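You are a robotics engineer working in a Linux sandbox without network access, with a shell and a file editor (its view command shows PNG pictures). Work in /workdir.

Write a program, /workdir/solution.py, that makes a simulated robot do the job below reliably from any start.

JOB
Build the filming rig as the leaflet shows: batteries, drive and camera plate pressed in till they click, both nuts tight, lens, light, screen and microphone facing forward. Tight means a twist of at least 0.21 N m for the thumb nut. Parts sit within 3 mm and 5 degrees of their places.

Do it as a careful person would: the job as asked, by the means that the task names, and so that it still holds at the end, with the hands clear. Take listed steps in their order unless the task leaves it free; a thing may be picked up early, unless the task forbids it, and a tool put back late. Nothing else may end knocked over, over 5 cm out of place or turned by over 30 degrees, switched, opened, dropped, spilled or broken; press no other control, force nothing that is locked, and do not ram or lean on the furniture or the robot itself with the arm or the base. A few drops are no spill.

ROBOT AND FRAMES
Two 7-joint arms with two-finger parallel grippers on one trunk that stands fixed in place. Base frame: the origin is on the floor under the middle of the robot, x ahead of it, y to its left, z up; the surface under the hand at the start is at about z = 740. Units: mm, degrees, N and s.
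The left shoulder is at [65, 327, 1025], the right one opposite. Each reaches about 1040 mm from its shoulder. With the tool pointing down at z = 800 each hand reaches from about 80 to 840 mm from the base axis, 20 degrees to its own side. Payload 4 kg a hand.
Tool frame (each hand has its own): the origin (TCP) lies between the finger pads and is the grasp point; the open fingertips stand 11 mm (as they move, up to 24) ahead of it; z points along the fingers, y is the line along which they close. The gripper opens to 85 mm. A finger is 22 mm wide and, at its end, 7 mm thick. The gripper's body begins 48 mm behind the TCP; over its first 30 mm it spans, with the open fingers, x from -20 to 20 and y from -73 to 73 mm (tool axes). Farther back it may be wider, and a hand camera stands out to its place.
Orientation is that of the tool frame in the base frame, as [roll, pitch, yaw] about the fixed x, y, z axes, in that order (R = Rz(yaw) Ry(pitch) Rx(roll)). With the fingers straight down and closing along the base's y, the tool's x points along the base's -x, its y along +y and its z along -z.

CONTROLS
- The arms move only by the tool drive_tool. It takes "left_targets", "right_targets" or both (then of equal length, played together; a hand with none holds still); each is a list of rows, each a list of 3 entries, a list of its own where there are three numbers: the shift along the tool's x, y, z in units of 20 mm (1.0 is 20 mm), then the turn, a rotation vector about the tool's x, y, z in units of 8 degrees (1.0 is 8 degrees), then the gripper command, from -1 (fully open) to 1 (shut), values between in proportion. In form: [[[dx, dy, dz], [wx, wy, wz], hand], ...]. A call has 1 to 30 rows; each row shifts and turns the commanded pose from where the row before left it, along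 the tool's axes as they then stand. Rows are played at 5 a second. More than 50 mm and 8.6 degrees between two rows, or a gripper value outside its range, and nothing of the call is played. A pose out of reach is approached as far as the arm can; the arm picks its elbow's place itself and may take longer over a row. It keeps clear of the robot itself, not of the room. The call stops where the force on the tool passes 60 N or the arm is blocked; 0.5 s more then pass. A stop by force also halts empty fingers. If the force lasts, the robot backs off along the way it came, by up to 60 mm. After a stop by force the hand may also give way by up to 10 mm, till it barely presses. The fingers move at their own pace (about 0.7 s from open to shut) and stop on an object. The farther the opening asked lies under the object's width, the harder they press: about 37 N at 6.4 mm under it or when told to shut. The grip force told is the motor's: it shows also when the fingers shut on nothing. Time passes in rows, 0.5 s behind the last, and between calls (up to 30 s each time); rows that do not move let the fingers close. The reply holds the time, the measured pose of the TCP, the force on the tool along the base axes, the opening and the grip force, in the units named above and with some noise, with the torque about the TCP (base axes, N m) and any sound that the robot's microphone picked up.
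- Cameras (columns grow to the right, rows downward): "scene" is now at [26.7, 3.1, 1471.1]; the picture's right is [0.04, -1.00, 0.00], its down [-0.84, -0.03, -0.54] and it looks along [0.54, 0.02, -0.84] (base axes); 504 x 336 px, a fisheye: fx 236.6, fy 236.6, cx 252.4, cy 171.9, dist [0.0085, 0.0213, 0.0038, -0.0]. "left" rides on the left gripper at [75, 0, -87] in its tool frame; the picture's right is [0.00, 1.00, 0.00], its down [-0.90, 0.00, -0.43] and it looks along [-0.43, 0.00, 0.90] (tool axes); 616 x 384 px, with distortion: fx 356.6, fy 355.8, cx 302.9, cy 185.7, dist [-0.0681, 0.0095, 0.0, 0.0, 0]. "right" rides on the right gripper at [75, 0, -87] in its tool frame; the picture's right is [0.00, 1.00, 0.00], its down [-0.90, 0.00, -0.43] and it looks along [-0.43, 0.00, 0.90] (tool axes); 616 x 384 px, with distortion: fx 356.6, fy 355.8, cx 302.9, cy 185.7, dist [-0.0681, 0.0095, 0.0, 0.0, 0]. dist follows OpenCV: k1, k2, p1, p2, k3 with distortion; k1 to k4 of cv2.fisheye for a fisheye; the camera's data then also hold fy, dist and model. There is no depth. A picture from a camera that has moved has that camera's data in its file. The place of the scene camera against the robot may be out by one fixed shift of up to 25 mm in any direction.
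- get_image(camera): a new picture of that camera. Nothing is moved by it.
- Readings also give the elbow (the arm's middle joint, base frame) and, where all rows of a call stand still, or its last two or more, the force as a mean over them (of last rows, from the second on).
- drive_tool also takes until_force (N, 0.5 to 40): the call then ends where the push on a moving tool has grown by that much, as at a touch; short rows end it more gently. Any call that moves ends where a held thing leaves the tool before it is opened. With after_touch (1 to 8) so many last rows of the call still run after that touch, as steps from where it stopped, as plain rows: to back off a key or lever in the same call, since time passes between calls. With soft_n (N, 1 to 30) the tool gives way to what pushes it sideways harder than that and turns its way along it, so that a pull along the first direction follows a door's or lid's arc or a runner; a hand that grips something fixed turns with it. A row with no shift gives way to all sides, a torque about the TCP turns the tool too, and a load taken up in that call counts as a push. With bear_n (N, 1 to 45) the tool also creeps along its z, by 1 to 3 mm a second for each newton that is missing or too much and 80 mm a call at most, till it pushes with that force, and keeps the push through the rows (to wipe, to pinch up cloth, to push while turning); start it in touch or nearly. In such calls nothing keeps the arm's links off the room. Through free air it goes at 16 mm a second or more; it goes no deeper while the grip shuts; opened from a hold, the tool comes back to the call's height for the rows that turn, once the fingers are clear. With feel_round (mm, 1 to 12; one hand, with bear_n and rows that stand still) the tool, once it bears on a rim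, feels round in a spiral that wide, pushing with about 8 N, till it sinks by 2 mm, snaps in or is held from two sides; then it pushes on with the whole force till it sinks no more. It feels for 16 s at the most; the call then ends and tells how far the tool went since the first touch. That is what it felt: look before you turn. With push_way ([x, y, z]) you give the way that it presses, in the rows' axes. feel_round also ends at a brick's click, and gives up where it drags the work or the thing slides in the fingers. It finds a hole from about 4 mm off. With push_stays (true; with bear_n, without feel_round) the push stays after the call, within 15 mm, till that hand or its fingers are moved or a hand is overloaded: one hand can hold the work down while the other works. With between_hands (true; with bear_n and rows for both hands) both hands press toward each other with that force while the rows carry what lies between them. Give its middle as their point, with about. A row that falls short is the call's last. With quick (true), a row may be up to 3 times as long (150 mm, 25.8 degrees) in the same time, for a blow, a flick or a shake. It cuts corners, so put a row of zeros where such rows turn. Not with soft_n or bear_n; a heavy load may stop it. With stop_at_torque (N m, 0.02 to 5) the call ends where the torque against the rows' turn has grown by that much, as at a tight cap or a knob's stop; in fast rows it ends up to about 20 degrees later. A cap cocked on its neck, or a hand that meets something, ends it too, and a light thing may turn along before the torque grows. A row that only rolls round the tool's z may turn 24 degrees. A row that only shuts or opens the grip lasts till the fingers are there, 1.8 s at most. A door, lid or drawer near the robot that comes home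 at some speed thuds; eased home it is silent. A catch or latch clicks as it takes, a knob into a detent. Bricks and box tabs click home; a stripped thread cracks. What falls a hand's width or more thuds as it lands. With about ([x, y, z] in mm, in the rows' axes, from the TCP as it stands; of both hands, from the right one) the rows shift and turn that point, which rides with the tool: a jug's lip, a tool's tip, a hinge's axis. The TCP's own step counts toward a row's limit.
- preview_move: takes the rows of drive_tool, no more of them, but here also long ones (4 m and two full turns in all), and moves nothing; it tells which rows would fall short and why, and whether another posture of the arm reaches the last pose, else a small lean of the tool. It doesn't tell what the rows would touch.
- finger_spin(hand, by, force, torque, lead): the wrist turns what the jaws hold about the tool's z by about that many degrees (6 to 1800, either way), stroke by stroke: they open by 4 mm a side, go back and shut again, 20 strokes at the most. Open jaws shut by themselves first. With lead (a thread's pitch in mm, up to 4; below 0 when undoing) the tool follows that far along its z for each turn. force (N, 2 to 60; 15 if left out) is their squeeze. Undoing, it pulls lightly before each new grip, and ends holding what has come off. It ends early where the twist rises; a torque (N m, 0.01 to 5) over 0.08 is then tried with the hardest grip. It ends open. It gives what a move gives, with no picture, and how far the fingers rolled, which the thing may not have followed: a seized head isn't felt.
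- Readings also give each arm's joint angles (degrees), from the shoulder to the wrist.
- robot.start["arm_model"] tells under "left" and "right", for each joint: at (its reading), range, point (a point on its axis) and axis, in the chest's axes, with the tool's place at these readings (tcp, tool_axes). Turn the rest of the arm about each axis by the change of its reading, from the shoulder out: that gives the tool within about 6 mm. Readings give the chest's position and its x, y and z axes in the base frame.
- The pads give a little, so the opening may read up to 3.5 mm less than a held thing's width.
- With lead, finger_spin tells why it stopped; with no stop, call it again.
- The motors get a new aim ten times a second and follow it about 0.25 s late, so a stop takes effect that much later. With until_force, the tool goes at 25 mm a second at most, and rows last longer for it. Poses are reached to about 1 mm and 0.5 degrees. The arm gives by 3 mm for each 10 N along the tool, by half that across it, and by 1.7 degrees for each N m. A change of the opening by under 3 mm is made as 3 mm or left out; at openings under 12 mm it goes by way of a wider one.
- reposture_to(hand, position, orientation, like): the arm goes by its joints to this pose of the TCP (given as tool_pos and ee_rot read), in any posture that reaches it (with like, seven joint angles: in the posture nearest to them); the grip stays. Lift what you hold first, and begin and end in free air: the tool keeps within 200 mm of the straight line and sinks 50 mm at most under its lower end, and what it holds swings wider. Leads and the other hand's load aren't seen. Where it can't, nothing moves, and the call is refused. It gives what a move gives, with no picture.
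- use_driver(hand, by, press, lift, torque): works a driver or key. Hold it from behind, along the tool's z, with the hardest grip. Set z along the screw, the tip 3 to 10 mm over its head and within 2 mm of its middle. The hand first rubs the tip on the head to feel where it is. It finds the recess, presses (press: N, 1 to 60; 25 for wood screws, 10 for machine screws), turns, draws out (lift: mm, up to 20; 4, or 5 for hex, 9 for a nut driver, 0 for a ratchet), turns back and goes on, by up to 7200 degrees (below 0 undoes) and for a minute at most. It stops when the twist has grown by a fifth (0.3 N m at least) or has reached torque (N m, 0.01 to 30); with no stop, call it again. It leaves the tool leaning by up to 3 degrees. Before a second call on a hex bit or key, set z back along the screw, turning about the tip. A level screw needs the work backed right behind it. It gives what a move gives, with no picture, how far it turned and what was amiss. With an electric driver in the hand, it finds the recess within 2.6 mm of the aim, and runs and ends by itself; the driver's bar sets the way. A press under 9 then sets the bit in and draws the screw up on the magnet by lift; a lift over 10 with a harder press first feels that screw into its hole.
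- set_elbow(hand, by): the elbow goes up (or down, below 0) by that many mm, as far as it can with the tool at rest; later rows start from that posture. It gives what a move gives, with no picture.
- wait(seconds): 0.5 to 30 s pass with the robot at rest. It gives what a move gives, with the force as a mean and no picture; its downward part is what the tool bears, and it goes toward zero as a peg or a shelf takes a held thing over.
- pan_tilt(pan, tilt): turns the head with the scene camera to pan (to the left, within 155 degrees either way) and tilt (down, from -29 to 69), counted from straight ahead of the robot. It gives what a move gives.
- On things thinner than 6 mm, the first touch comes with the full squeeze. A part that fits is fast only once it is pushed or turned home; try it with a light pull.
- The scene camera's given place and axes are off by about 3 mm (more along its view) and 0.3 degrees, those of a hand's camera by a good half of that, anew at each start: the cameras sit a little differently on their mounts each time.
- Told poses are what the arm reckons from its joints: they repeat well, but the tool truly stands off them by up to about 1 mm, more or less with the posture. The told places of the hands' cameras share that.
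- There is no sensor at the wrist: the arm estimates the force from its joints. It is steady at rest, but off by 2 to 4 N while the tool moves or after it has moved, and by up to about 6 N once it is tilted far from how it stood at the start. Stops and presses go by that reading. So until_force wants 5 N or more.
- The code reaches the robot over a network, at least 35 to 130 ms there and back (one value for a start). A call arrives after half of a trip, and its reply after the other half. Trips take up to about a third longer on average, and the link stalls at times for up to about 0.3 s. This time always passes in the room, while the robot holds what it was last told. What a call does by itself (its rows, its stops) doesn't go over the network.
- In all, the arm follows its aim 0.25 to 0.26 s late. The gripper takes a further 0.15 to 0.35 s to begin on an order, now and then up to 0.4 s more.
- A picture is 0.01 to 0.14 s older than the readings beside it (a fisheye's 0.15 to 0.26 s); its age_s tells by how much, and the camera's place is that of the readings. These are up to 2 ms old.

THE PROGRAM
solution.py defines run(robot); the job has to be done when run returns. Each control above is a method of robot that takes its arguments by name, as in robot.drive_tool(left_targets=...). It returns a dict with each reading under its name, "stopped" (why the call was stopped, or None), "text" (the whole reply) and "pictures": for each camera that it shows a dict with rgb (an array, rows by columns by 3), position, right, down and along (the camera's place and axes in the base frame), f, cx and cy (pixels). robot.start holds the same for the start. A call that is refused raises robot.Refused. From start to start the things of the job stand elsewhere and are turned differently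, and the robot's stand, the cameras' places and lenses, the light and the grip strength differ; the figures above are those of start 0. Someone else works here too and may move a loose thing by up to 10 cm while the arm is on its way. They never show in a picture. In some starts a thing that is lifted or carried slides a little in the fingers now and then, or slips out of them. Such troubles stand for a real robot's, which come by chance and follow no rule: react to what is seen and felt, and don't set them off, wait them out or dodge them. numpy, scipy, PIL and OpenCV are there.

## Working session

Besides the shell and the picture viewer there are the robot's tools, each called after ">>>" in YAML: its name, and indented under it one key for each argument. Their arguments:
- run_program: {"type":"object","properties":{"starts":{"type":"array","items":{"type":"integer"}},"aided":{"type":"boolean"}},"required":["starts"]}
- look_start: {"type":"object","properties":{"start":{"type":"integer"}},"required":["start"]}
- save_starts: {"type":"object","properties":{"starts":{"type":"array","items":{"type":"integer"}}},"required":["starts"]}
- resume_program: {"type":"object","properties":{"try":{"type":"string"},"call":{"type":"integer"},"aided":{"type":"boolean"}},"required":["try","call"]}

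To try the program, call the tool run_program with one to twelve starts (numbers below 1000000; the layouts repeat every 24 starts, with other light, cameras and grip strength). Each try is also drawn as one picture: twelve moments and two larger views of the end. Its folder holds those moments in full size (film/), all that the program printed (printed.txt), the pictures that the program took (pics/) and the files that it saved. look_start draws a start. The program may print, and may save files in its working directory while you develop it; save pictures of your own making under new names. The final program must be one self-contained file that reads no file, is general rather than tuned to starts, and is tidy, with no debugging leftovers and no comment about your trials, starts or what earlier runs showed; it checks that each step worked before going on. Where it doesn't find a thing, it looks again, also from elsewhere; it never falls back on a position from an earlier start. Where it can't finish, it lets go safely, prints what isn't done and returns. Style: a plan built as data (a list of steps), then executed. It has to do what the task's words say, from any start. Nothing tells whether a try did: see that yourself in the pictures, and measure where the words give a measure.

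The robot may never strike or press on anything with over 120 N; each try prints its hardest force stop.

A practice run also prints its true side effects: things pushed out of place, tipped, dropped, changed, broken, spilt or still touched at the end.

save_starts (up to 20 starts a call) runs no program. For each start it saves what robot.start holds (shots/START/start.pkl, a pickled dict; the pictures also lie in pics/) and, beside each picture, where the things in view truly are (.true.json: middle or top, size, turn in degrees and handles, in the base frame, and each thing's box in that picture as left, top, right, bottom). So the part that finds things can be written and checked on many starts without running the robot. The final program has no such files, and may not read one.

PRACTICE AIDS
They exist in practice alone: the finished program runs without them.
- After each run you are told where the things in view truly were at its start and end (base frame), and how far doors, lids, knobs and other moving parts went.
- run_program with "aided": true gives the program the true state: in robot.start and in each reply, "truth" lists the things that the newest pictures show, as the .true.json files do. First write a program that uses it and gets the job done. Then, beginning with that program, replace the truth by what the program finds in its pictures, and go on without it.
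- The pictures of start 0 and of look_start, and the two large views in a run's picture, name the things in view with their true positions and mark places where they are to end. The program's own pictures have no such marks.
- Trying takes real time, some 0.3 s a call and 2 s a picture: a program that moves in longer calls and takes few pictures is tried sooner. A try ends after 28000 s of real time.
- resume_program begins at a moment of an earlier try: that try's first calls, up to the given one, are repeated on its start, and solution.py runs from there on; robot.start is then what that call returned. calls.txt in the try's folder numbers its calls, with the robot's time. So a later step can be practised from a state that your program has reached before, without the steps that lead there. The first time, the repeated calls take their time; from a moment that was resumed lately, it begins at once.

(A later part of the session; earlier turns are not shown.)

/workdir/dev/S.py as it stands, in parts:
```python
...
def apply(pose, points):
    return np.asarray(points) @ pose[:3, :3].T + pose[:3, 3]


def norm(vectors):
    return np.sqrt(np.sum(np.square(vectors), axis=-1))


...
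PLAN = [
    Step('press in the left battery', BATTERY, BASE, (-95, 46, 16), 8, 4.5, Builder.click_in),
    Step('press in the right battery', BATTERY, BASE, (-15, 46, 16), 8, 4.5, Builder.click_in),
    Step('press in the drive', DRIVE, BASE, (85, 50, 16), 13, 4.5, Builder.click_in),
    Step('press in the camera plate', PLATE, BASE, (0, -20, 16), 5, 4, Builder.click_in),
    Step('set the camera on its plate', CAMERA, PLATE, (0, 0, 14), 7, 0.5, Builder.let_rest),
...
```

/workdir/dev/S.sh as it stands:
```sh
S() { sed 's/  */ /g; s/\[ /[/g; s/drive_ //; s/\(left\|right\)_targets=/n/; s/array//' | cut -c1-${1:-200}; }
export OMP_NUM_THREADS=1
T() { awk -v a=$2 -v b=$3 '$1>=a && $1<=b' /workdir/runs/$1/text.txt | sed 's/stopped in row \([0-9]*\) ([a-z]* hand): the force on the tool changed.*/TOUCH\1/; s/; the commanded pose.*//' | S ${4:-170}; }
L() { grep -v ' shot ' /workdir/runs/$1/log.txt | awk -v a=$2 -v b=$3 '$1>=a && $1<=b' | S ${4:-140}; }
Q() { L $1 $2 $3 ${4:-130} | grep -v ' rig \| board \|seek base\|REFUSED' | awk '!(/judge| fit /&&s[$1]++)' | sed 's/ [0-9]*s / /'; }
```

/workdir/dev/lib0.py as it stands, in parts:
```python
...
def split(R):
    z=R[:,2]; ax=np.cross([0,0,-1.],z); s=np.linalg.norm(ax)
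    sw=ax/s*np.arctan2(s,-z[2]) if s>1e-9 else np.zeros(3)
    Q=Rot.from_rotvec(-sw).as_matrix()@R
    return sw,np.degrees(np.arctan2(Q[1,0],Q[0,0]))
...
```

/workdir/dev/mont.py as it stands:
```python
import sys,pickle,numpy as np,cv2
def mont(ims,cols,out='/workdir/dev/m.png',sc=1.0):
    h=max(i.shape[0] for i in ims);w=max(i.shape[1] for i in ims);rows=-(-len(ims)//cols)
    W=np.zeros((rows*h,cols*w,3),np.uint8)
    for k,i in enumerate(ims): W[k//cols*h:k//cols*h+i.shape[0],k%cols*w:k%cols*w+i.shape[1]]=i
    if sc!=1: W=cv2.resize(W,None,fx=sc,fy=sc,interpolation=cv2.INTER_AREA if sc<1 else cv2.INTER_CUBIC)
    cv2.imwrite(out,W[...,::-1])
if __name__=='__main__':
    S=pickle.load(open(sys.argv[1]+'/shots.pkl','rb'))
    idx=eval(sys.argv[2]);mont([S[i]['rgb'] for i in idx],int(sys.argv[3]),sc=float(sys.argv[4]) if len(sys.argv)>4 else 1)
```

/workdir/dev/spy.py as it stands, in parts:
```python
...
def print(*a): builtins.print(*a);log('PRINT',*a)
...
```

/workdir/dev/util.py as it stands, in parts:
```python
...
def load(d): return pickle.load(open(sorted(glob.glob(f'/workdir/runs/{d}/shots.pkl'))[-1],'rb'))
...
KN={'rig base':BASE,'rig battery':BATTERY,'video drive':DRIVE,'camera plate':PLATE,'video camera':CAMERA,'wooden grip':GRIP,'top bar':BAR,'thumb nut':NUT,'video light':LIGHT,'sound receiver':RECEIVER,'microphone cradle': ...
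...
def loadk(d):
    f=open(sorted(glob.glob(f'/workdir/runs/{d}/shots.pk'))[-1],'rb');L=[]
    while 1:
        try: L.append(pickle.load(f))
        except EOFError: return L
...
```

>>> run_program:
  starts: [120,121,122,123,124,125,126,127,128,129,130,131]

```text
start 120: the program ran to its end; ended at 2157 s after 1018 calls; force stops 0; side effects: none; picture: runs/022_start120/film.png
truly, at the start (base frame, mm): rig base middle [438.0, 33.0, 814.0], turned -89.0 degrees; wooden grip middle [526.0, 336.0, 798.0], turned -68.0 degrees; wooden grip middle [558.0, -233.0, 798.0], turned 106.0 degrees; video camera middle [377.0, 397.0, 784.0], turned -45.0 degrees; top bar middle [460.0, -384.0, 764.0], turned 173.0 degrees; video light middle [575.0, -162.0, 784.0], turned -173.0 degrees; warm filter middle [531.0, 425.0, 779.0], turned 1.0 degrees; sound receiver middle [582.0, 228.0, 776.0], turned 151.0 degrees; microphone cradle middle [317.0, -97.0, 770.0], turned -83.0 degrees; microphone middle [454.0, -267.0, 766.0], turned -89.0 degrees; rig battery middle [634.0, 165.0, 761.0], turned 39.0 degrees; thumb nut middle [337.0, 267.0, 755.0], turned -31.0 degrees; rig battery middle [622.0, 74.0, 761.0], turned -152.0 degrees; thumb nut middle [475.0, -308.0, 755.0], turned -86.0 degrees; video drive middle [590.0, -54.0, 778.0], turned 1.0 degrees; camera plate middle [317.0, 185.0, 758.0], turned -161.0 degrees
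truly, at the end (base frame, mm): rig base middle [438.0, 33.0, 814.0], turned -89.0 degrees; wooden grip middle [416.0, 142.0, 814.0], turned -113.0 degrees; wooden grip middle [421.0, -77.0, 814.0], turned -163.0 degrees; video camera middle [401.0, 31.0, 815.0], turned -88.0 degrees; top bar middle [418.0, 33.0, 874.0], turned -89.0 degrees; video light middle [416.0, 93.0, 908.0], turned -89.0 degrees; warm filter middle [409.0, 93.0, 929.0], turned -89.0 degrees; sound receiver middle [418.0, 33.0, 900.0], turned -89.0 degrees; microphone cradle middle [419.0, -27.0, 894.0], turned -89.0 degrees; microphone middle [420.0, -27.0, 912.0], turned -89.0 degrees; rig battery middle [484.0, 49.0, 777.0], turned 91.0 degrees; thumb nut middle [416.0, 142.0, 879.0], turned 28.0 degrees; rig battery middle [482.0, 129.0, 778.0], turned -88.0 degrees; thumb nut middle [420.0, -77.0, 879.0], turned -57.0 degrees; video drive middle [490.0, -51.0, 794.0], turned 91.0 degrees
press in the drive: no drive is in sight
press in the drive: no drive is in sight
press in the drive: no drive is in sight
press in the drive: no drive is in sight
press in the drive: no drive is in sight
press in the drive: no drive is in sight
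press in the drive: no drive is in sight
slide the right grip on: the wooden grip is not where it was
The rig is built.

start 121: the program ran to its end; ended at 1468 s after 663 calls; force stops 0; side effects: none; picture: runs/022_start121/film.png
truly, at the start (base frame, mm): rig base middle [493.0, -96.0, 814.0], turned -90.0 degrees; wooden grip middle [681.0, 38.0, 798.0], turned -113.0 degrees; wooden grip middle [656.0, -327.0, 798.0], turned 31.0 degrees; video camera middle [466.0, 369.0, 781.0], turned -146.0 degrees; top bar middle [353.0, -356.0, 756.0], turned -91.0 degrees; video light middle [602.0, -352.0, 784.0], turned 82.0 degrees; warm filter middle [594.0, 294.0, 779.0], turned 0.0 degrees; sound receiver middle [695.0, -77.0, 776.0], turned 160.0 degrees; microphone cradle middle [462.0, -341.0, 770.0], turned -54.0 degrees; microphone middle [542.0, -450.0, 761.0], turned -84.0 degrees; rig battery middle [593.0, 218.0, 761.0], turned 175.0 degrees; thumb nut middle [365.0, 96.0, 755.0], turned -16.0 degrees; rig battery middle [651.0, 139.0, 761.0], turned 94.0 degrees; thumb nut middle [453.0, -526.0, 755.0], turned 6.0 degrees; video drive middle [642.0, -186.0, 778.0], turned 0.0 degrees; camera plate middle [367.0, -4.0, 758.0], turned 116.0 degrees
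truly, at the end (base frame, mm): rig base middle [493.0, -96.0, 814.0], turned -90.0 degrees; wooden grip middle [474.0, 14.0, 814.0], turned 82.0 degrees; wooden grip middle [473.0, -207.0, 814.0], turned -74.0 degrees; video camera middle [455.0, -95.0, 814.0], turned -90.0 degrees; top bar middle [474.0, -96.0, 874.0], turned -90.0 degrees; video light middle [473.0, -36.0, 908.0], turned -91.0 degrees; warm filter middle [466.0, -36.0, 929.0], turned -91.0 degrees; sound receiver middle [473.0, -97.0, 900.0], turned -90.0 degrees; microphone cradle middle [473.0, -156.0, 894.0], turned 90.0 degrees; microphone middle [474.0, -157.0, 912.0], turned -90.0 degrees; rig battery middle [539.0, -1.0, 777.0], turned -90.0 degrees; thumb nut middle [473.0, 14.0, 879.0], turned 72.0 degrees; rig battery middle [539.0, -81.0, 777.0], turned -90.0 degrees; thumb nut middle [473.0, -206.0, 879.0], turned -160.0 degrees
The rig is built.

start 122: the program ran to its end; ended at 1421 s after 682 calls; force stops 0; side effects: none; picture: runs/022_start122/film.png
truly, at the start (base frame, mm): rig base middle [585.0, -140.0, 814.0], turned -90.0 degrees; wooden grip middle [631.0, 180.0, 798.0], turned 155.0 degrees; wooden grip middle [694.0, -467.0, 798.0], turned -77.0 degrees; video camera middle [508.0, 270.0, 784.0], turned -8.0 degrees; top bar middle [563.0, -586.0, 758.0], turned -16.0 degrees; video light middle [759.0, -358.0, 784.0], turned -159.0 degrees; warm filter middle [685.0, 250.0, 779.0], turned 0.0 degrees; sound receiver middle [678.0, 46.0, 776.0], turned 8.0 degrees; microphone cradle middle [530.0, -317.0, 770.0], turned -18.0 degrees; microphone middle [514.0, -434.0, 761.0], turned -52.0 degrees; rig battery middle [710.0, -12.0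, 761.0], turned -7.0 degrees; thumb nut middle [448.0, 145.0, 753.0], turned -87.0 degrees; rig battery middle [760.0, -162.0, 761.0], turned 21.0 degrees; thumb nut middle [476.0, -266.0, 755.0], turned 168.0 degrees; video drive middle [735.0, -230.0, 778.0], turned 0.0 degrees; camera plate middle [608.0, 103.0, 758.0], turned -19.0 degrees
truly, at the end (base frame, mm): rig base middle [586.0, -141.0, 814.0], turned -90.0 degrees; wooden grip middle [566.0, -30.0, 814.0], turned -116.0 degrees; wooden grip middle [566.0, -251.0, 814.0], turned -153.0 degrees; video camera middle [549.0, -140.0, 814.0], turned -91.0 degrees; top bar middle [566.0, -141.0, 874.0], turned 90.0 degrees; video light middle [566.0, -82.0, 908.0], turned -90.0 degrees; warm filter middle [559.0, -81.0, 929.0], turned -90.0 degrees; sound receiver middle [567.0, -141.0, 900.0], turned -90.0 degrees; microphone cradle middle [567.0, -201.0, 894.0], turned -90.0 degrees; microphone middle [566.0, -202.0, 912.0], turned -90.0 degrees; rig battery middle [632.0, -126.0, 777.0], turned -90.0 degrees; thumb nut middle [567.0, -31.0, 879.0], turned 36.0 degrees; rig battery middle [633.0, -46.0, 777.0], turned 90.0 degrees; thumb nut middle [566.0, -251.0, 879.0], turned -76.0 degrees; video drive middle [636.0, -226.0, 794.0], turned -90.0 degrees
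The rig is built.

start 123: the program ran to its end; ended at 1424 s after 649 calls; force stops 0; side effects: none; picture: runs/022_start123/film.png
truly, at the start (base frame, mm): rig base middle [585.0, -140.0, 814.0], turned -90.0 degrees; wooden grip middle [699.0, 176.0, 798.0], turned -144.0 degrees; wooden grip middle [736.0, -404.0, 798.0], turned -147.0 degrees; video camera middle [575.0, 174.0, 784.0], turned 171.0 degrees; top bar middle [625.0, -525.0, 766.0], turned 0.0 degrees; video light middle [790.0, -420.0, 784.0], turned -85.0 degrees; warm filter middle [685.0, 250.0, 779.0], turned 0.0 degrees; sound receiver middle [722.0, -1.0, 776.0], turned 45.0 degrees; microphone cradle middle [481.0, -449.0, 770.0], turned 142.0 degrees; microphone middle [596.0, -440.0, 766.0], turned -90.0 degrees; rig battery middle [781.0, -148.0, 761.0], turned -151.0 degrees; thumb nut middle [518.0, 279.0, 755.0], turned -150.0 degrees; rig battery middle [778.0, -276.0, 761.0], turned -161.0 degrees; thumb nut middle [466.0, -359.0, 755.0], turned 41.0 degrees; video drive middle [735.0, -230.0, 778.0], turned 0.0 degrees; camera plate middle [473.0, 63.0, 758.0], turned 98.0 degrees
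truly, at the end (base frame, mm): rig base middle [585.0, -140.0, 814.0], turned -90.0 degrees; wooden grip middle [566.0, -29.0, 814.0], turned 66.0 degrees; wooden grip middle [565.0, -249.0, 814.0], turned -104.0 degrees; video camera middle [548.0, -139.0, 814.0], turned -90.0 degrees; top bar middle [566.0, -139.0, 874.0], turned 90.0 degrees; video light middle [565.0, -79.0, 908.0], turned -90.0 degrees; warm filter middle [558.0, -78.0, 929.0], turned -90.0 degrees; sound receiver middle [566.0, -139.0, 900.0], turned -90.0 degrees; microphone cradle middle [565.0, -199.0, 894.0], turned -90.0 degrees; microphone middle [567.0, -199.0, 912.0], turned -90.0 degrees; rig battery middle [631.0, -45.0, 777.0], turned -90.0 degrees; thumb nut middle [565.0, -30.0, 879.0], turned -136.0 degrees; rig battery middle [631.0, -125.0, 777.0], turned -91.0 degrees; thumb nut middle [565.0, -250.0, 879.0], turned 111.0 degrees; video drive middle [635.0, -225.0, 794.0], turned -90.0 degrees
The rig is built.

start 124: the program ran to its end; ended at 1538 s after 667 calls; force stops 0; side effects: none; picture: runs/022_start124/film.png
truly, at the start (base frame, mm): rig base middle [535.0, -90.0, 814.0], turned -90.0 degrees; wooden grip middle [735.0, 210.0, 798.0], turned -94.0 degrees; wooden grip middle [718.0, -319.0, 798.0], turned 85.0 degrees; video camera middle [498.0, 250.0, 784.0], turned 6.0 degrees; top bar middle [508.0, -518.0, 762.0], turned -167.0 degrees; video light middle [706.0, -385.0, 784.0], turned -43.0 degrees; warm filter middle [635.0, 300.0, 779.0], turned 0.0 degrees; sound receiver middle [726.0, 73.0, 776.0], turned 84.0 degrees; microphone cradle middle [674.0, -246.0, 770.0], turned 136.0 degrees; microphone middle [458.0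, -332.0, 761.0], turned 145.0 degrees; rig battery middle [671.0, 67.0, 761.0], turned -108.0 degrees; thumb nut middle [397.0, -47.0, 752.0], turned -39.0 degrees; rig battery middle [730.0, -132.0, 761.0], turned 163.0 degrees; thumb nut middle [422.0, -208.0, 755.0], turned 52.0 degrees; video drive middle [685.0, -180.0, 778.0], turned 0.0 degrees; camera plate middle [540.0, 145.0, 758.0], turned -131.0 degrees
truly, at the end (base frame, mm): rig base middle [536.0, -90.0, 814.0], turned -90.0 degrees; wooden grip middle [516.0, 20.0, 814.0], turned 76.0 degrees; wooden grip middle [517.0, -199.0, 814.0], turned -136.0 degrees; video camera middle [499.0, -90.0, 815.0], turned -90.0 degrees; top bar middle [517.0, -90.0, 874.0], turned 90.0 degrees; video light middle [515.0, -30.0, 908.0], turned -90.0 degrees; warm filter middle [508.0, -30.0, 929.0], turned -90.0 degrees; sound receiver middle [517.0, -91.0, 900.0], turned -90.0 degrees; microphone cradle middle [517.0, -150.0, 894.0], turned 90.0 degrees; microphone middle [518.0, -150.0, 912.0], turned -90.0 degrees; thumb nut middle [516.0, 20.0, 879.0], turned 21.0 degrees; rig battery middle [582.0, -75.0, 777.0], turned 90.0 degrees; thumb nut middle [517.0, -200.0, 879.0], turned -176.0 degrees; video drive middle [587.0, -175.0, 794.0], turned -90.0 degrees
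The rig is built.

start 125: the program ran to its end; ended at 1487 s after 680 calls; force stops 0; side effects: none; picture: runs/022_start125/film.png
truly, at the start (base frame, mm): rig base middle [522.0, -39.0, 814.0], turned -97.0 degrees; wooden grip middle [767.0, 135.0, 798.0], turned -103.0 degrees; wooden grip middle [784.0, -263.0, 798.0], turned 100.0 degrees; video camera middle [578.0, 279.0, 784.0], turned 84.0 degrees; top bar middle [660.0, -540.0, 757.0], turned 6.0 degrees; video light middle [737.0, -411.0, 784.0], turned 23.0 degrees; warm filter middle [685.0, 300.0, 779.0], turned 0.0 degrees; sound receiver middle [700.0, 121.0, 776.0], turned 120.0 degrees; microphone cradle middle [568.0, -459.0, 770.0], turned 163.0 degrees; microphone middle [476.0, -270.0, 761.0], turned 43.0 degrees; rig battery middle [779.0, -36.0, 761.0], turned 34.0 degrees; thumb nut middle [497.0, 301.0, 755.0], turned 140.0 degrees; rig battery middle [764.0, -118.0, 761.0], turned 78.0 degrees; thumb nut middle [641.0, -319.0, 755.0], turned 165.0 degrees; video drive middle [735.0, -180.0, 778.0], turned 0.0 degrees; camera plate middle [476.0, 166.0, 758.0], turned -19.0 degrees
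truly, at the end (base frame, mm): rig base middle [522.0, -39.0, 814.0], turned -97.0 degrees; wooden grip middle [516.0, 73.0, 814.0], turned 145.0 degrees; wooden grip middle [489.0, -145.0, 814.0], turned -115.0 degrees; video camera middle [485.0, -34.0, 814.0], turned -97.0 degrees; top bar middle [503.0, -36.0, 874.0], turned 83.0 degrees; video light middle [510.0, 24.0, 908.0], turned -97.0 degrees; warm filter middle [503.0, 24.0, 929.0], turned -97.0 degrees; sound receiver middle [503.0, -35.0, 900.0], turned -97.0 degrees; microphone cradle middle [496.0, -95.0, 894.0], turned -97.0 degrees; microphone middle [496.0, -95.0, 912.0], turned -97.0 degrees; rig battery middle [570.0, -30.0, 777.0], turned 83.0 degrees; thumb nut middle [516.0, 73.0, 879.0], turned -148.0 degrees; rig battery middle [580.0, 49.0, 777.0], turned 83.0 degrees; thumb nut middle [489.0, -146.0, 879.0], turned -100.0 degrees; video drive middle [561.0, -130.0, 794.0], turned -97.0 degrees
The rig is built.

start 126: the program ran to its end; ended at 1672 s after 774 calls; force stops 0; side effects: none; picture: runs/022_start126/film.png
truly, at the start (base frame, mm): rig base middle [435.0, -40.0, 814.0], turned -90.0 degrees; wooden grip middle [630.0, 249.0, 798.0], turned -45.0 degrees; wooden grip middle [573.0, -235.0, 798.0], turned -160.0 degrees; video camera middle [353.0, 373.0, 784.0], turned 162.0 degrees; top bar middle [478.0, -459.0, 764.0], turned 0.0 degrees; video light middle [601.0, -287.0, 784.0], turned -178.0 degrees; warm filter middle [535.0, 350.0, 779.0], turned 0.0 degrees; sound receiver middle [491.0, 265.0, 776.0], turned -5.0 degrees; microphone cradle middle [468.0, -224.0, 770.0], turned 30.0 degrees; microphone middle [446.0, -340.0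, 766.0], turned -90.0 degrees; rig battery middle [591.0, 140.0, 761.0], turned 67.0 degrees; thumb nut middle [300.0, 165.0, 753.0], turned 60.0 degrees; rig battery middle [599.0, -43.0, 761.0], turned 75.0 degrees; thumb nut middle [299.0, -231.0, 753.0], turned -180.0 degrees; video drive middle [585.0, -130.0, 778.0], turned 0.0 degrees; camera plate middle [456.0, 142.0, 758.0], turned 65.0 degrees
truly, at the end (base frame, mm): rig base middle [434.0, -40.0, 814.0], turned -90.0 degrees; wooden grip middle [415.0, 71.0, 814.0], turned 120.0 degrees; wooden grip middle [413.0, -149.0, 814.0], turned 155.0 degrees; video camera middle [397.0, -39.0, 814.0], turned -90.0 degrees; top bar middle [414.0, -40.0, 874.0], turned 89.0 degrees; video light middle [414.0, 19.0, 908.0], turned -92.0 degrees; warm filter middle [407.0, 20.0, 929.0], turned -91.0 degrees; sound receiver middle [414.0, -41.0, 900.0], turned -91.0 degrees; microphone cradle middle [413.0, -100.0, 894.0], turned 89.0 degrees; microphone middle [415.0, -100.0, 912.0], turned -91.0 degrees; rig battery middle [481.0, 55.0, 777.0], turned 90.0 degrees; thumb nut middle [415.0, 70.0, 879.0], turned -36.0 degrees; rig battery middle [480.0, -25.0, 777.0], turned 90.0 degrees; thumb nut middle [414.0, -150.0, 879.0], turned -93.0 degrees; video drive middle [484.0, -125.0, 794.0], turned 90.0 degrees
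stand the cradle in its shoe: the fingers met something beside the cradle
The rig is built.

start 127: the program ran to its end; ended at 1971 s after 931 calls; force stops 0; side effects: none; picture: runs/022_start127/film.png
truly, at the start (base frame, mm): rig base middle [435.0, 10.0, 814.0], turned -90.0 degrees; wooden grip middle [553.0, 316.0, 798.0], turned 140.0 degrees; wooden grip middle [583.0, -163.0, 798.0], turned -120.0 degrees; video camera middle [398.0, 433.0, 784.0], turned -33.0 degrees; top bar middle [455.0, -427.0, 760.0], turned 13.0 degrees; video light middle [684.0, -308.0, 753.0], turned -109.0 degrees; warm filter middle [535.0, 400.0, 779.0], turned 0.0 degrees; sound receiver middle [465.0, 303.0, 776.0], turned -59.0 degrees; microphone cradle middle [380.0, -195.0, 770.0], turned 93.0 degrees; microphone middle [411.0, -245.0, 761.0], turned -93.0 degrees; rig battery middle [555.0, 158.0, 761.0], turned -172.0 degrees; thumb nut middle [328.0, 180.0, 755.0], turned 87.0 degrees; rig battery middle [597.0, -34.0, 761.0], turned 172.0 degrees; thumb nut middle [407.0, -320.0, 755.0], turned -170.0 degrees; video drive middle [585.0, -80.0, 778.0], turned 0.0 degrees; camera plate middle [307.0, 117.0, 758.0], turned 164.0 degrees
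truly, at the end (base frame, mm): rig base middle [435.0, 10.0, 814.0], turned -90.0 degrees; wooden grip middle [415.0, 121.0, 814.0], turned 77.0 degrees; wooden grip middle [415.0, -100.0, 814.0], turned 60.0 degrees; video camera middle [398.0, 9.0, 815.0], turned -90.0 degrees; top bar middle [415.0, 11.0, 874.0], turned 90.0 degrees; video light middle [414.0, 71.0, 908.0], turned -90.0 degrees; warm filter middle [406.0, 71.0, 929.0], turned -90.0 degrees; sound receiver middle [414.0, 10.0, 900.0], turned -90.0 degrees; microphone cradle middle [415.0, -49.0, 894.0], turned 90.0 degrees; microphone middle [415.0, -49.0, 912.0], turned -90.0 degrees; rig battery middle [481.0, 105.0, 777.0], turned -90.0 degrees; thumb nut middle [415.0, 120.0, 879.0], turned 147.0 degrees; rig battery middle [481.0, 25.0, 777.0], turned 90.0 degrees; thumb nut middle [416.0, -100.0, 879.0], turned -105.0 degrees; video drive middle [486.0, -75.0, 794.0], turned -90.0 degrees
press in the camera plate: stopped in row 6 (left hand): the held thing left the tool; the commanded pose is now the measured one
press in the camera plate: the camera plate is not where it was
slide the left grip on: stopped (left hand): the held thing left the tool; the commanded pose is now the measured one
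lay the top bar on: the fingers did not close on the top bar
The rig is built.

start 128: the program ran to its end; ended at 1361 s after 646 calls; force stops 0; side effects: none; picture: runs/022_start128/film.png
truly, at the start (base frame, mm): rig base middle [535.0, -37.0, 814.0], turned -91.0 degrees; wooden grip middle [644.0, 293.0, 798.0], turned -55.0 degrees; wooden grip middle [623.0, -405.0, 798.0], turned 179.0 degrees; video camera middle [495.0, 399.0, 784.0], turned -163.0 degrees; top bar middle [608.0, -452.0, 766.0], turned -176.0 degrees; video light middle [664.0, -257.0, 784.0], turned 117.0 degrees; warm filter middle [639.0, 352.0, 779.0], turned -1.0 degrees; sound receiver middle [708.0, -83.0, 776.0], turned -54.0 degrees; microphone cradle middle [574.0, -280.0, 770.0], turned -58.0 degrees; microphone middle [542.0, -337.0, 766.0], turned -91.0 degrees; rig battery middle [578.0, 177.0, 761.0], turned -57.0 degrees; thumb nut middle [410.0, 260.0, 755.0], turned -117.0 degrees; rig battery middle [650.0, -186.0, 761.0], turned 173.0 degrees; thumb nut middle [395.0, -185.0, 752.0], turned -12.0 degrees; video drive middle [684.0, -128.0, 778.0], turned -1.0 degrees; camera plate middle [507.0, 146.0, 758.0], turned -2.0 degrees
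truly, at the end (base frame, mm): rig base middle [535.0, -36.0, 814.0], turned -91.0 degrees; wooden grip middle [517.0, 74.0, 814.0], turned -175.0 degrees; wooden grip middle [514.0, -146.0, 814.0], turned 117.0 degrees; video camera middle [497.0, -35.0, 814.0], turned -91.0 degrees; top bar middle [516.0, -36.0, 874.0], turned -91.0 degrees; video light middle [516.0, 25.0, 908.0], turned -90.0 degrees; warm filter middle [509.0, 25.0, 929.0], turned 90.0 degrees; sound receiver middle [516.0, -35.0, 900.0], turned -91.0 degrees; microphone cradle middle [515.0, -96.0, 894.0], turned 90.0 degrees; microphone middle [515.0, -96.0, 912.0], turned -89.0 degrees; rig battery middle [582.0, 58.0, 777.0], turned 89.0 degrees; thumb nut middle [517.0, 74.0, 879.0], turned -37.0 degrees; thumb nut middle [514.0, -146.0, 879.0], turned 30.0 degrees; video drive middle [584.0, -122.0, 794.0], turned -91.0 degrees
The rig is built.

start 129: the program ran to its end; ended at 1910 s after 927 calls; force stops 0; side effects: none; picture: runs/022_start129/film.png
truly, at the start (base frame, mm): rig base middle [541.0, -98.0, 814.0], turned 78.0 degrees; wooden grip middle [783.0, 118.0, 798.0], turned -72.0 degrees; wooden grip middle [791.0, -306.0, 798.0], turned 16.0 degrees; video camera middle [531.0, 336.0, 784.0], turned 53.0 degrees; top bar middle [571.0, -455.0, 766.0], turned 10.0 degrees; video light middle [694.0, -300.0, 784.0], turned -114.0 degrees; warm filter middle [685.0, 300.0, 779.0], turned 0.0 degrees; sound receiver middle [732.0, -59.0, 776.0], turned -19.0 degrees; microphone cradle middle [563.0, -344.0, 770.0], turned 93.0 degrees; microphone middle [595.0, -390.0, 766.0], turned -90.0 degrees; rig battery middle [729.0, 132.0, 761.0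], turned 95.0 degrees; thumb nut middle [445.0, 164.0, 752.0], turned -56.0 degrees; rig battery middle [642.0, 244.0, 761.0], turned -64.0 degrees; thumb nut middle [465.0, -332.0, 755.0], turned -108.0 degrees; video drive middle [735.0, -180.0, 778.0], turned 0.0 degrees; camera plate middle [608.0, 122.0, 758.0], turned -84.0 degrees
truly, at the end (base frame, mm): rig base middle [541.0, -98.0, 814.0], turned 78.0 degrees; wooden grip middle [583.0, 6.0, 814.0], turned -173.0 degrees; wooden grip middle [539.0, -211.0, 814.0], turned 139.0 degrees; video camera middle [578.0, -105.0, 814.0], turned 78.0 degrees; top bar middle [560.0, -102.0, 874.0], turned 79.0 degrees; video light middle [549.0, -161.0, 908.0], turned 79.0 degrees; warm filter middle [556.0, -162.0, 929.0], turned -101.0 degrees; sound receiver middle [560.0, -102.0, 900.0], turned 79.0 degrees; microphone cradle middle [573.0, -43.0, 894.0], turned -101.0 degrees; microphone middle [572.0, -43.0, 912.0], turned 79.0 degrees; rig battery middle [477.0, -182.0, 777.0], turned 79.0 degrees; thumb nut middle [583.0, 5.0, 879.0], turned 55.0 degrees; rig battery middle [493.0, -104.0, 777.0], turned 79.0 degrees; thumb nut middle [539.0, -210.0, 879.0], turned -18.0 degrees; video drive middle [509.0, -5.0, 794.0], turned 79.0 degrees
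press in the left battery: stopped (left hand): the held thing left the tool; the commanded pose is now the measured one
press in the right battery: the fingers did not close on the battery
press in the right battery: stopped in row 8 (left hand): the held thing left the tool; the commanded pose is now the measured one
The rig is built.

start 130: the program ran to its end; ended at 1504 s after 661 calls; force stops 0; side effects: none; picture: runs/022_start130/film.png
truly, at the start (base frame, mm): rig base middle [384.0, -52.0, 814.0], turned -89.0 degrees; wooden grip middle [571.0, 34.0, 798.0], turned -155.0 degrees; wooden grip middle [663.0, -241.0, 757.0], turned 87.0 degrees; video camera middle [296.0, 354.0, 784.0], turned 136.0 degrees; top bar middle [411.0, -478.0, 762.0], turned -31.0 degrees; video light middle [494.0, -249.0, 784.0], turned -113.0 degrees; warm filter middle [479.0, 340.0, 779.0], turned 1.0 degrees; sound receiver middle [483.0, -27.0, 776.0], turned -78.0 degrees; microphone cradle middle [356.0, -302.0, 770.0], turned 102.0 degrees; microphone middle [398.0, -351.0, 766.0], turned -89.0 degrees; rig battery middle [572.0, 157.0, 761.0], turned 13.0 degrees; thumb nut middle [370.0, 252.0, 755.0], turned 90.0 degrees; rig battery middle [559.0, -88.0, 761.0], turned -161.0 degrees; thumb nut middle [404.0, -248.0, 755.0], turned -19.0 degrees; video drive middle [535.0, -140.0, 778.0], turned 1.0 degrees; camera plate middle [286.0, 209.0, 758.0], turned -4.0 degrees
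truly, at the end (base frame, mm): rig base middle [383.0, -52.0, 814.0], turned -89.0 degrees; wooden grip middle [362.0, 58.0, 814.0], turned -32.0 degrees; wooden grip middle [365.0, -162.0, 814.0], turned -167.0 degrees; video camera middle [345.0, -52.0, 814.0], turned -89.0 degrees; top bar middle [362.0, -53.0, 874.0], turned 91.0 degrees; video light middle [361.0, 8.0, 908.0], turned -89.0 degrees; warm filter middle [354.0, 8.0, 929.0], turned -89.0 degrees; sound receiver middle [362.0, -52.0, 900.0], turned -89.0 degrees; microphone cradle middle [363.0, -112.0, 894.0], turned -89.0 degrees; microphone middle [364.0, -112.0, 912.0], turned -89.0 degrees; rig battery middle [428.0, 44.0, 777.0], turned 91.0 degrees; thumb nut middle [362.0, 58.0, 879.0], turned 164.0 degrees; rig battery middle [429.0, -36.0, 777.0], turned 91.0 degrees; thumb nut middle [364.0, -162.0, 879.0], turned 85.0 degrees; video drive middle [434.0, -136.0, 794.0], turned 91.0 degrees
The rig is built.

start 131: the program ran to its end; ended at 1678 s after 821 calls; force stops 0; side effects: none; picture: runs/022_start131/film.png
truly, at the start (base frame, mm): rig base middle [502.0, -158.0, 814.0], turned 87.0 degrees; wooden grip middle [590.0, 145.0, 798.0], turned 71.0 degrees; wooden grip middle [677.0, -512.0, 798.0], turned -26.0 degrees; video camera middle [452.0, 228.0, 784.0], turned -94.0 degrees; top bar middle [448.0, -558.0, 765.0], turned -139.0 degrees; video light middle [647.0, -382.0, 784.0], turned -138.0 degrees; warm filter middle [588.0, 245.0, 779.0], turned -1.0 degrees; sound receiver middle [541.0, 199.0, 776.0], turned 15.0 degrees; microphone cradle middle [358.0, -280.0, 770.0], turned -151.0 degrees; microphone middle [487.0, -410.0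, 761.0], turned 106.0 degrees; rig battery middle [675.0, 39.0, 761.0], turned -105.0 degrees; thumb nut middle [366.0, 30.0, 755.0], turned -127.0 degrees; rig battery middle [653.0, -38.0, 761.0], turned -50.0 degrees; thumb nut middle [358.0, -134.0, 755.0], turned 89.0 degrees; video drive middle [631.0, -235.0, 778.0], turned -1.0 degrees; camera plate middle [489.0, 104.0, 758.0], turned 137.0 degrees
truly, at the end (base frame, mm): rig base middle [502.0, -158.0, 814.0], turned 87.0 degrees; wooden grip middle [528.0, -48.0, 814.0], turned 53.0 degrees; wooden grip middle [516.0, -269.0, 814.0], turned 76.0 degrees; video camera middle [541.0, -160.0, 815.0], turned 87.0 degrees; top bar middle [522.0, -159.0, 874.0], turned -93.0 degrees; video light middle [520.0, -219.0, 908.0], turned 87.0 degrees; warm filter middle [527.0, -220.0, 929.0], turned 87.0 degrees; sound receiver middle [522.0, -159.0, 900.0], turned 87.0 degrees; microphone cradle middle [525.0, -99.0, 894.0], turned -93.0 degrees; microphone middle [526.0, -98.0, 912.0], turned 87.0 degrees; rig battery middle [456.0, -170.0, 777.0], turned -93.0 degrees; thumb nut middle [528.0, -49.0, 879.0], turned -71.0 degrees; rig battery middle [452.0, -250.0, 777.0], turned -93.0 degrees; thumb nut middle [517.0, -268.0, 879.0], turned 175.0 degrees; video drive middle [457.0, -70.0, 794.0], turned 87.0 degrees
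lay the microphone in its cradle: the fingers met something beside the microphone
lay the microphone in its cradle: the fingers met something beside the microphone
lay the microphone in its cradle: the fingers met something beside the microphone
The rig is built.
```

```bash
cd /workdir/dev; source S.sh; ls ../runs/022_start120 ../runs/022_start120/pics | head -20; ls ../runs/022_start120/pics | wc -l; cat ../runs/022_start120/pics/$(ls ../runs/022_start120/pics | grep json | sed -n 8p); python3 - <<'EOF'
import pickle,glob,collections
C=collections.Counter()
for f in sorted(glob.glob('/workdir/runs/0[12]*/end.pkl')):
    T=pickle.load(open(f,'rb')) or []
    for t in T:
        if t['name'] in('rig battery','video camera'):
            C[t['name'],t['centre'][2]]+=1
            if t['centre'][2] in(778,): print(f,t)
print(C)
EOF
```

```text
../runs/022_start120:
calls.txt
film
film.png
pics
printed.txt
solution.py

../runs/022_start120/pics:
000_left.json
000_left.png
000_right.json
000_right.png
000_scene.json
000_scene.png
007_left.json
007_left.png
009_right.json
009_right.png
013_left.json
520
{"position": [360.0, 401.5, 1205.8], "right": [-0.0021, -1.0, -0.0027], "down": [-0.9999, 0.0021, 0.0118], "along": [-0.0118, 0.0027, -0.9999], "f": 356.6, "cx": 302.9, "cy": 185.7, "fy": 355.8, "dist": [-0.0681, 0.0095, 0.0, 0.0, 0], "model": "radial", "age_s": 0.017}/workdir/runs/018_start74/end.pkl {'name': 'rig battery', 'centre': [631.0, -124.0, 778.0], 'size': [56.0, 36.0, 26.0], 'yaw': -89.0, 'tilt': 2, 'foot_top_z': [764.0, 792.0]}
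Counter({('rig battery', 777.0): 120, ('video camera', 814.0): 67, ('rig battery', 761.0): 34, ('video camera', 784.0): 11, ('video camera', 815.0): 5, ('rig battery', 778.0): 1, ('rig battery', 792.0): 1})
```

View /workdir/runs/022_start120/film.png

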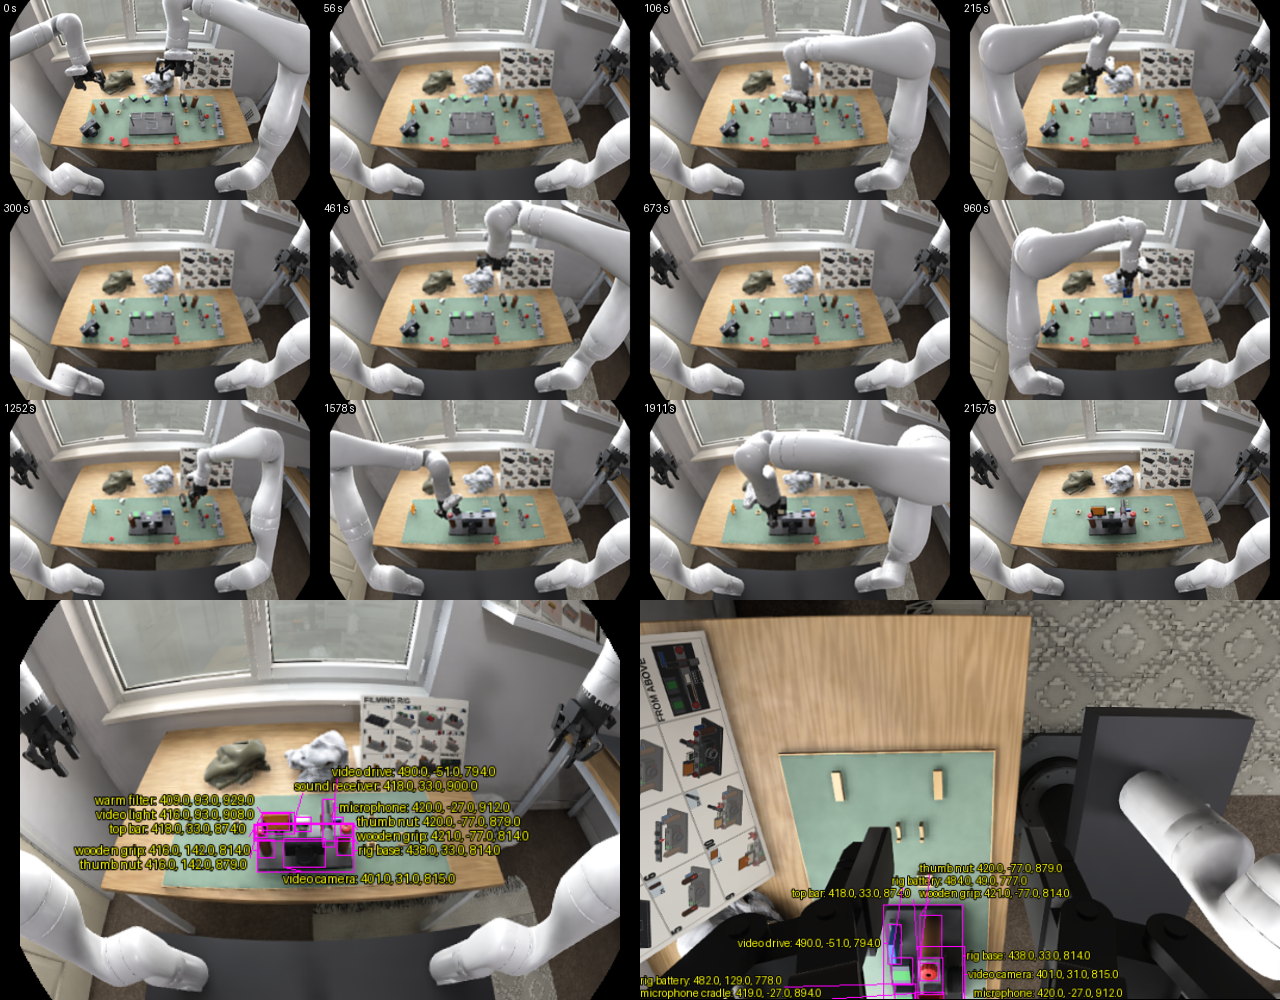

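```bash
cd /workdir/dev; source S.sh; tail -22 ../runs/018_start74/text.txt | S 210 | cut -c1-210 | head -14; cat > t.py <<'EOF'
from util import *
import collections
C=collections.Counter()
for d in sorted(glob.glob('/workdir/runs/01[68]_*')+glob.glob('/workdir/runs/02[01]_*')):
    run=d.split('/')[-1];A=loadk(run)
    snaps=[int(l.split()[0]) for l in open(d+'/text.txt') if 'heard' in l and 'snap' in l]
    for tag,S in itertools.groupby(A,lambda s:s['tag']):
        if 'press in' not in tag: continue
        S=list(S);st=[q for q in PLAN if q.title==tag][0];seen=set()
        for s in S:
            if 'inspect' not in s['where']: continue
            c=apply(s['parts'][0][1],st.seat);T=[t for t in s['truth'] if KN.get(t['name']) is st.kind and norm((c-t['centre'])[:2])<4]
            if T: seen.add((st.kind.name,any(S[0]['n']<n<s['n'] for n in snaps),T[0]['centre'][2],min(T[0]['tilt'],180-T[0]['tilt'])))
        C.update(seen)
for k in sorted(C): print(k,C[k])
EOF
python3 t.py; sed -n 64,135p ../runs/022_start120/calls.txt | awk '{printf "%s:%s%s ",$1,$2,substr($4,1,1)}'
```

```text
126 274.2 insert>fly_over r n5 [631. -125.1 973.3] [180. -1.2 0.2] F [0.7 1.5 -1.6] w 55.9 [20 43 0 55 0 80 -19] 4
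127 275.0 insert>check_approach>look>look r n1 [631. -125.1 972.9] [180. -1.2 0.2] F [0.6 1.5 -1.5] w 55.9 [20 43 0 55 0 80 -19] 1
129 277.9 insert>come_down r n5 [630.4 -124.5 830.3] [-180. -1.7 0.2] F [-0.1 0.7 -2.5] w 55.9 [20 50 0 69 0 59 -19] 3
130 278.8 insert>check_approach>look>look r n1 [630.7 -124.7 830.6] [-180. -1.7 0.2] F [0.2 0.8 -1.8] w 55.9 [20 50 0 69 0 59 -19] 2
132 281.6 insert>fly_over r n5 [630.8 -124.9 978.4] [-179.9 -1.4 0.2] F [0.9 -0.3 -2.1] w 55.9 [20 43 0 54 0 80 -19] 4
133 282.4 insert>check_approach>look>look r n1 [630.5 -125. 978.3] [-179.9 -1.4 0.2] F [0.8 -0.4 -2.5] w 55.9 [20 43 0 54 0 80 -19] 1
135 285.1 insert>come_down r n5 [631.6 -124.6 837. ] [180. -1.7 0.2] F [0.2 0.6 -0.9] w 55.9 [20 50 0 68 0 60 -19] 3
136 286.0 insert>check_approach>look>look r n1 [630.5 -124.5 835.5] [180. -1.6 0.2] F [1.2 0.6 -2.7] w 55.9 [20 50 0 68 0 59 -19] 2
138 287.9 insert>settle r n1 [631.2 -124.4 824.5] [-179.9 -1.3 0.2] F [0.2 1.3 -2.1] w 55.9 [20 51 0 68 0 59 -19] 4
139 289.9 insert>lower r n8 until_force=7.0 [630.2 -124.9 813.4] [180. -1.2 0.2] F [1.1 1. -0.2] w 55.9 [20 51 0 69 0 57 -19] stopped in row 7 (right hand): the force on the tool changed by as much as was asked
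140 292.1 click_in>bear_down r n4 bear_n=22.0 [633.6 -133.2 814.1] [-179.7 -1.2 -0.4] F [-9.4 -14.8 28.2] w 34.3 [19 51 0 69 0 57 -19] heard: snap 6
141 295.0 click_in>let_go>set_opening r n2 [634.2 -135.7 816. ] [-179.8 -1.2 -0.4] F [0.8 0.9 -1.9] w 43.5 [18 51 0 69 0 58 -18] 6
142 296.2 click_in>inspect r n3 [630.5 -124.1 858.1] [179.8 -1.2 0.2] F [1.1 0.9 -3.3] w 43.5 [20 48 0 66 0 63 -19] 1
143 297.1 click_in>inspect r n1 [634.3 -135.7 875.7] [-179.6 -1.2 -0.3] F [1.7 1.1 -1.8] w 43.5 [18 47 0 65 0 65 -18] 1
('battery', False, 780.0, 0) 1
('battery', False, 782.0, 0) 2
('battery', False, 782.0, 1) 1
('battery', False, 783.0, 0) 2
('battery', False, 783.0, 1) 1
('battery', True, 777.0, 0) 69
('battery', True, 777.0, 1) 7
('battery', True, 778.0, 2) 1
('camera plate', False, 776.0, 0) 4
('camera plate', True, 774.0, 0) 7
('camera plate', True, 775.0, 0) 32
('camera plate', True, 776.0, 0) 4
('drive', False, 794.0, 0) 2
('drive', True, 794.0, 0) 45
64:144.8g 65:176.0d 66:177.6d 67:190.5r 68:191.9d 69:192.7d 70:192.8g 71:194.3d 72:195.9d 73:196.7d 74:196.8g 75:198.3d 76:202.1d 77:204.2d 78:205.0d 79:205.1g 80:206.8d 81:210.2d 82:214.8r 83:215.6d 84:215.7g 85:218.6d 86:219.4d 87:219.5g 88:221.2d 89:222.0d 90:222.8d 91:224.5d 92:225.9d 93:228.2d 94:229.4d 95:230.2d 96:231.2d 97:232.0d 98:232.1g 99:233.9d 100:234.8d 101:234.9g 102:236.4d 103:241.5r 104:242.9d 105:243.7d 106:243.8g 107:245.5d 108:247.2d 109:248.1d 110:248.2g 111:249.5d 112:253.1d 113:255.0d 114:255.8d 115:255.9g 116:257.6d 117:260.1d 118:264.3r 119:265.1d 120:265.2g 121:268.0d 122:268.8d 123:268.9g 124:270.4d 125:272.4d 126:273.8d 127:275.9d 128:277.1d 129:277.9d 130:278.9d 131:279.7d 132:279.9g 133:281.7d 134:282.5d 135:282.6g 
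```

```bash
cd /workdir/dev; source S.sh; cat > t.py <<'EOF'
from util import *
for d in sorted(glob.glob('/workdir/runs/01[68]_*')+glob.glob('/workdir/runs/02[01]_*')):
    run=d.split('/')[-1];A=loadk(run)
    snaps=[(int(l.split()[0]),l.split()[2][-22:]) for l in open(d+'/text.txt') if 'heard' in l and 'snap' in l]
    for name,tag,zok in (('camera plate','press in the camera plate',775),('video drive','press in the drive',794)):
        N=[s['n'] for s in A if s['tag']==tag]
        if not N: continue
        zs=[(s['n'],int(t['centre'][2])) for s in A if s['n']>=N[0] for t in s['truth'] if t['name']==name and zok-2<t['centre'][2]<zok+6]
        zs=[next(g) for k,g in itertools.groupby(zs,lambda a:a[1])];sn=[s for s in snaps if N[0]<s[0]<N[-1]+16]
        if len(sn)!=1 or any(z>zok for _,z in zs) or 'press_top' in sn[0][1]: print(run[9:],name[-5:],N[0],N[-1],zs,sn)
EOF
python3 t.py
```

```text
73 plate 174 207 [(204, 776)] [(198, 'click_in>bear_down')]
77 plate 185 222 [(219, 776), (235, 775)] [(228, 'in>press_top>bear_down')]
81 plate 286 320 [(317, 776), (333, 775)] [(326, 'in>press_top>bear_down')]
81 drive 140 273 [(270, 794)] []
100 drive 104 214 [(207, 794)] []
101 plate 273 309 [(306, 776)] [(300, 'in>push_home>bear_down')]
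107 plate 265 419 [(411, 776), (432, 775)] [(425, 'in>press_top>bear_down')]
109 plate 233 270 [(267, 776), (283, 775)] [(276, 'in>press_top>bear_down')]
114 plate 174 208 [(205, 776), (221, 775)] [(199, 'in>push_home>bear_down'), (214, 'in>press_top>bear_down')]
118 plate 176 267 [(264, 776), (280, 775)] [(258, 'in>push_home>bear_down'), (273, 'in>press_top>bear_down')]
```

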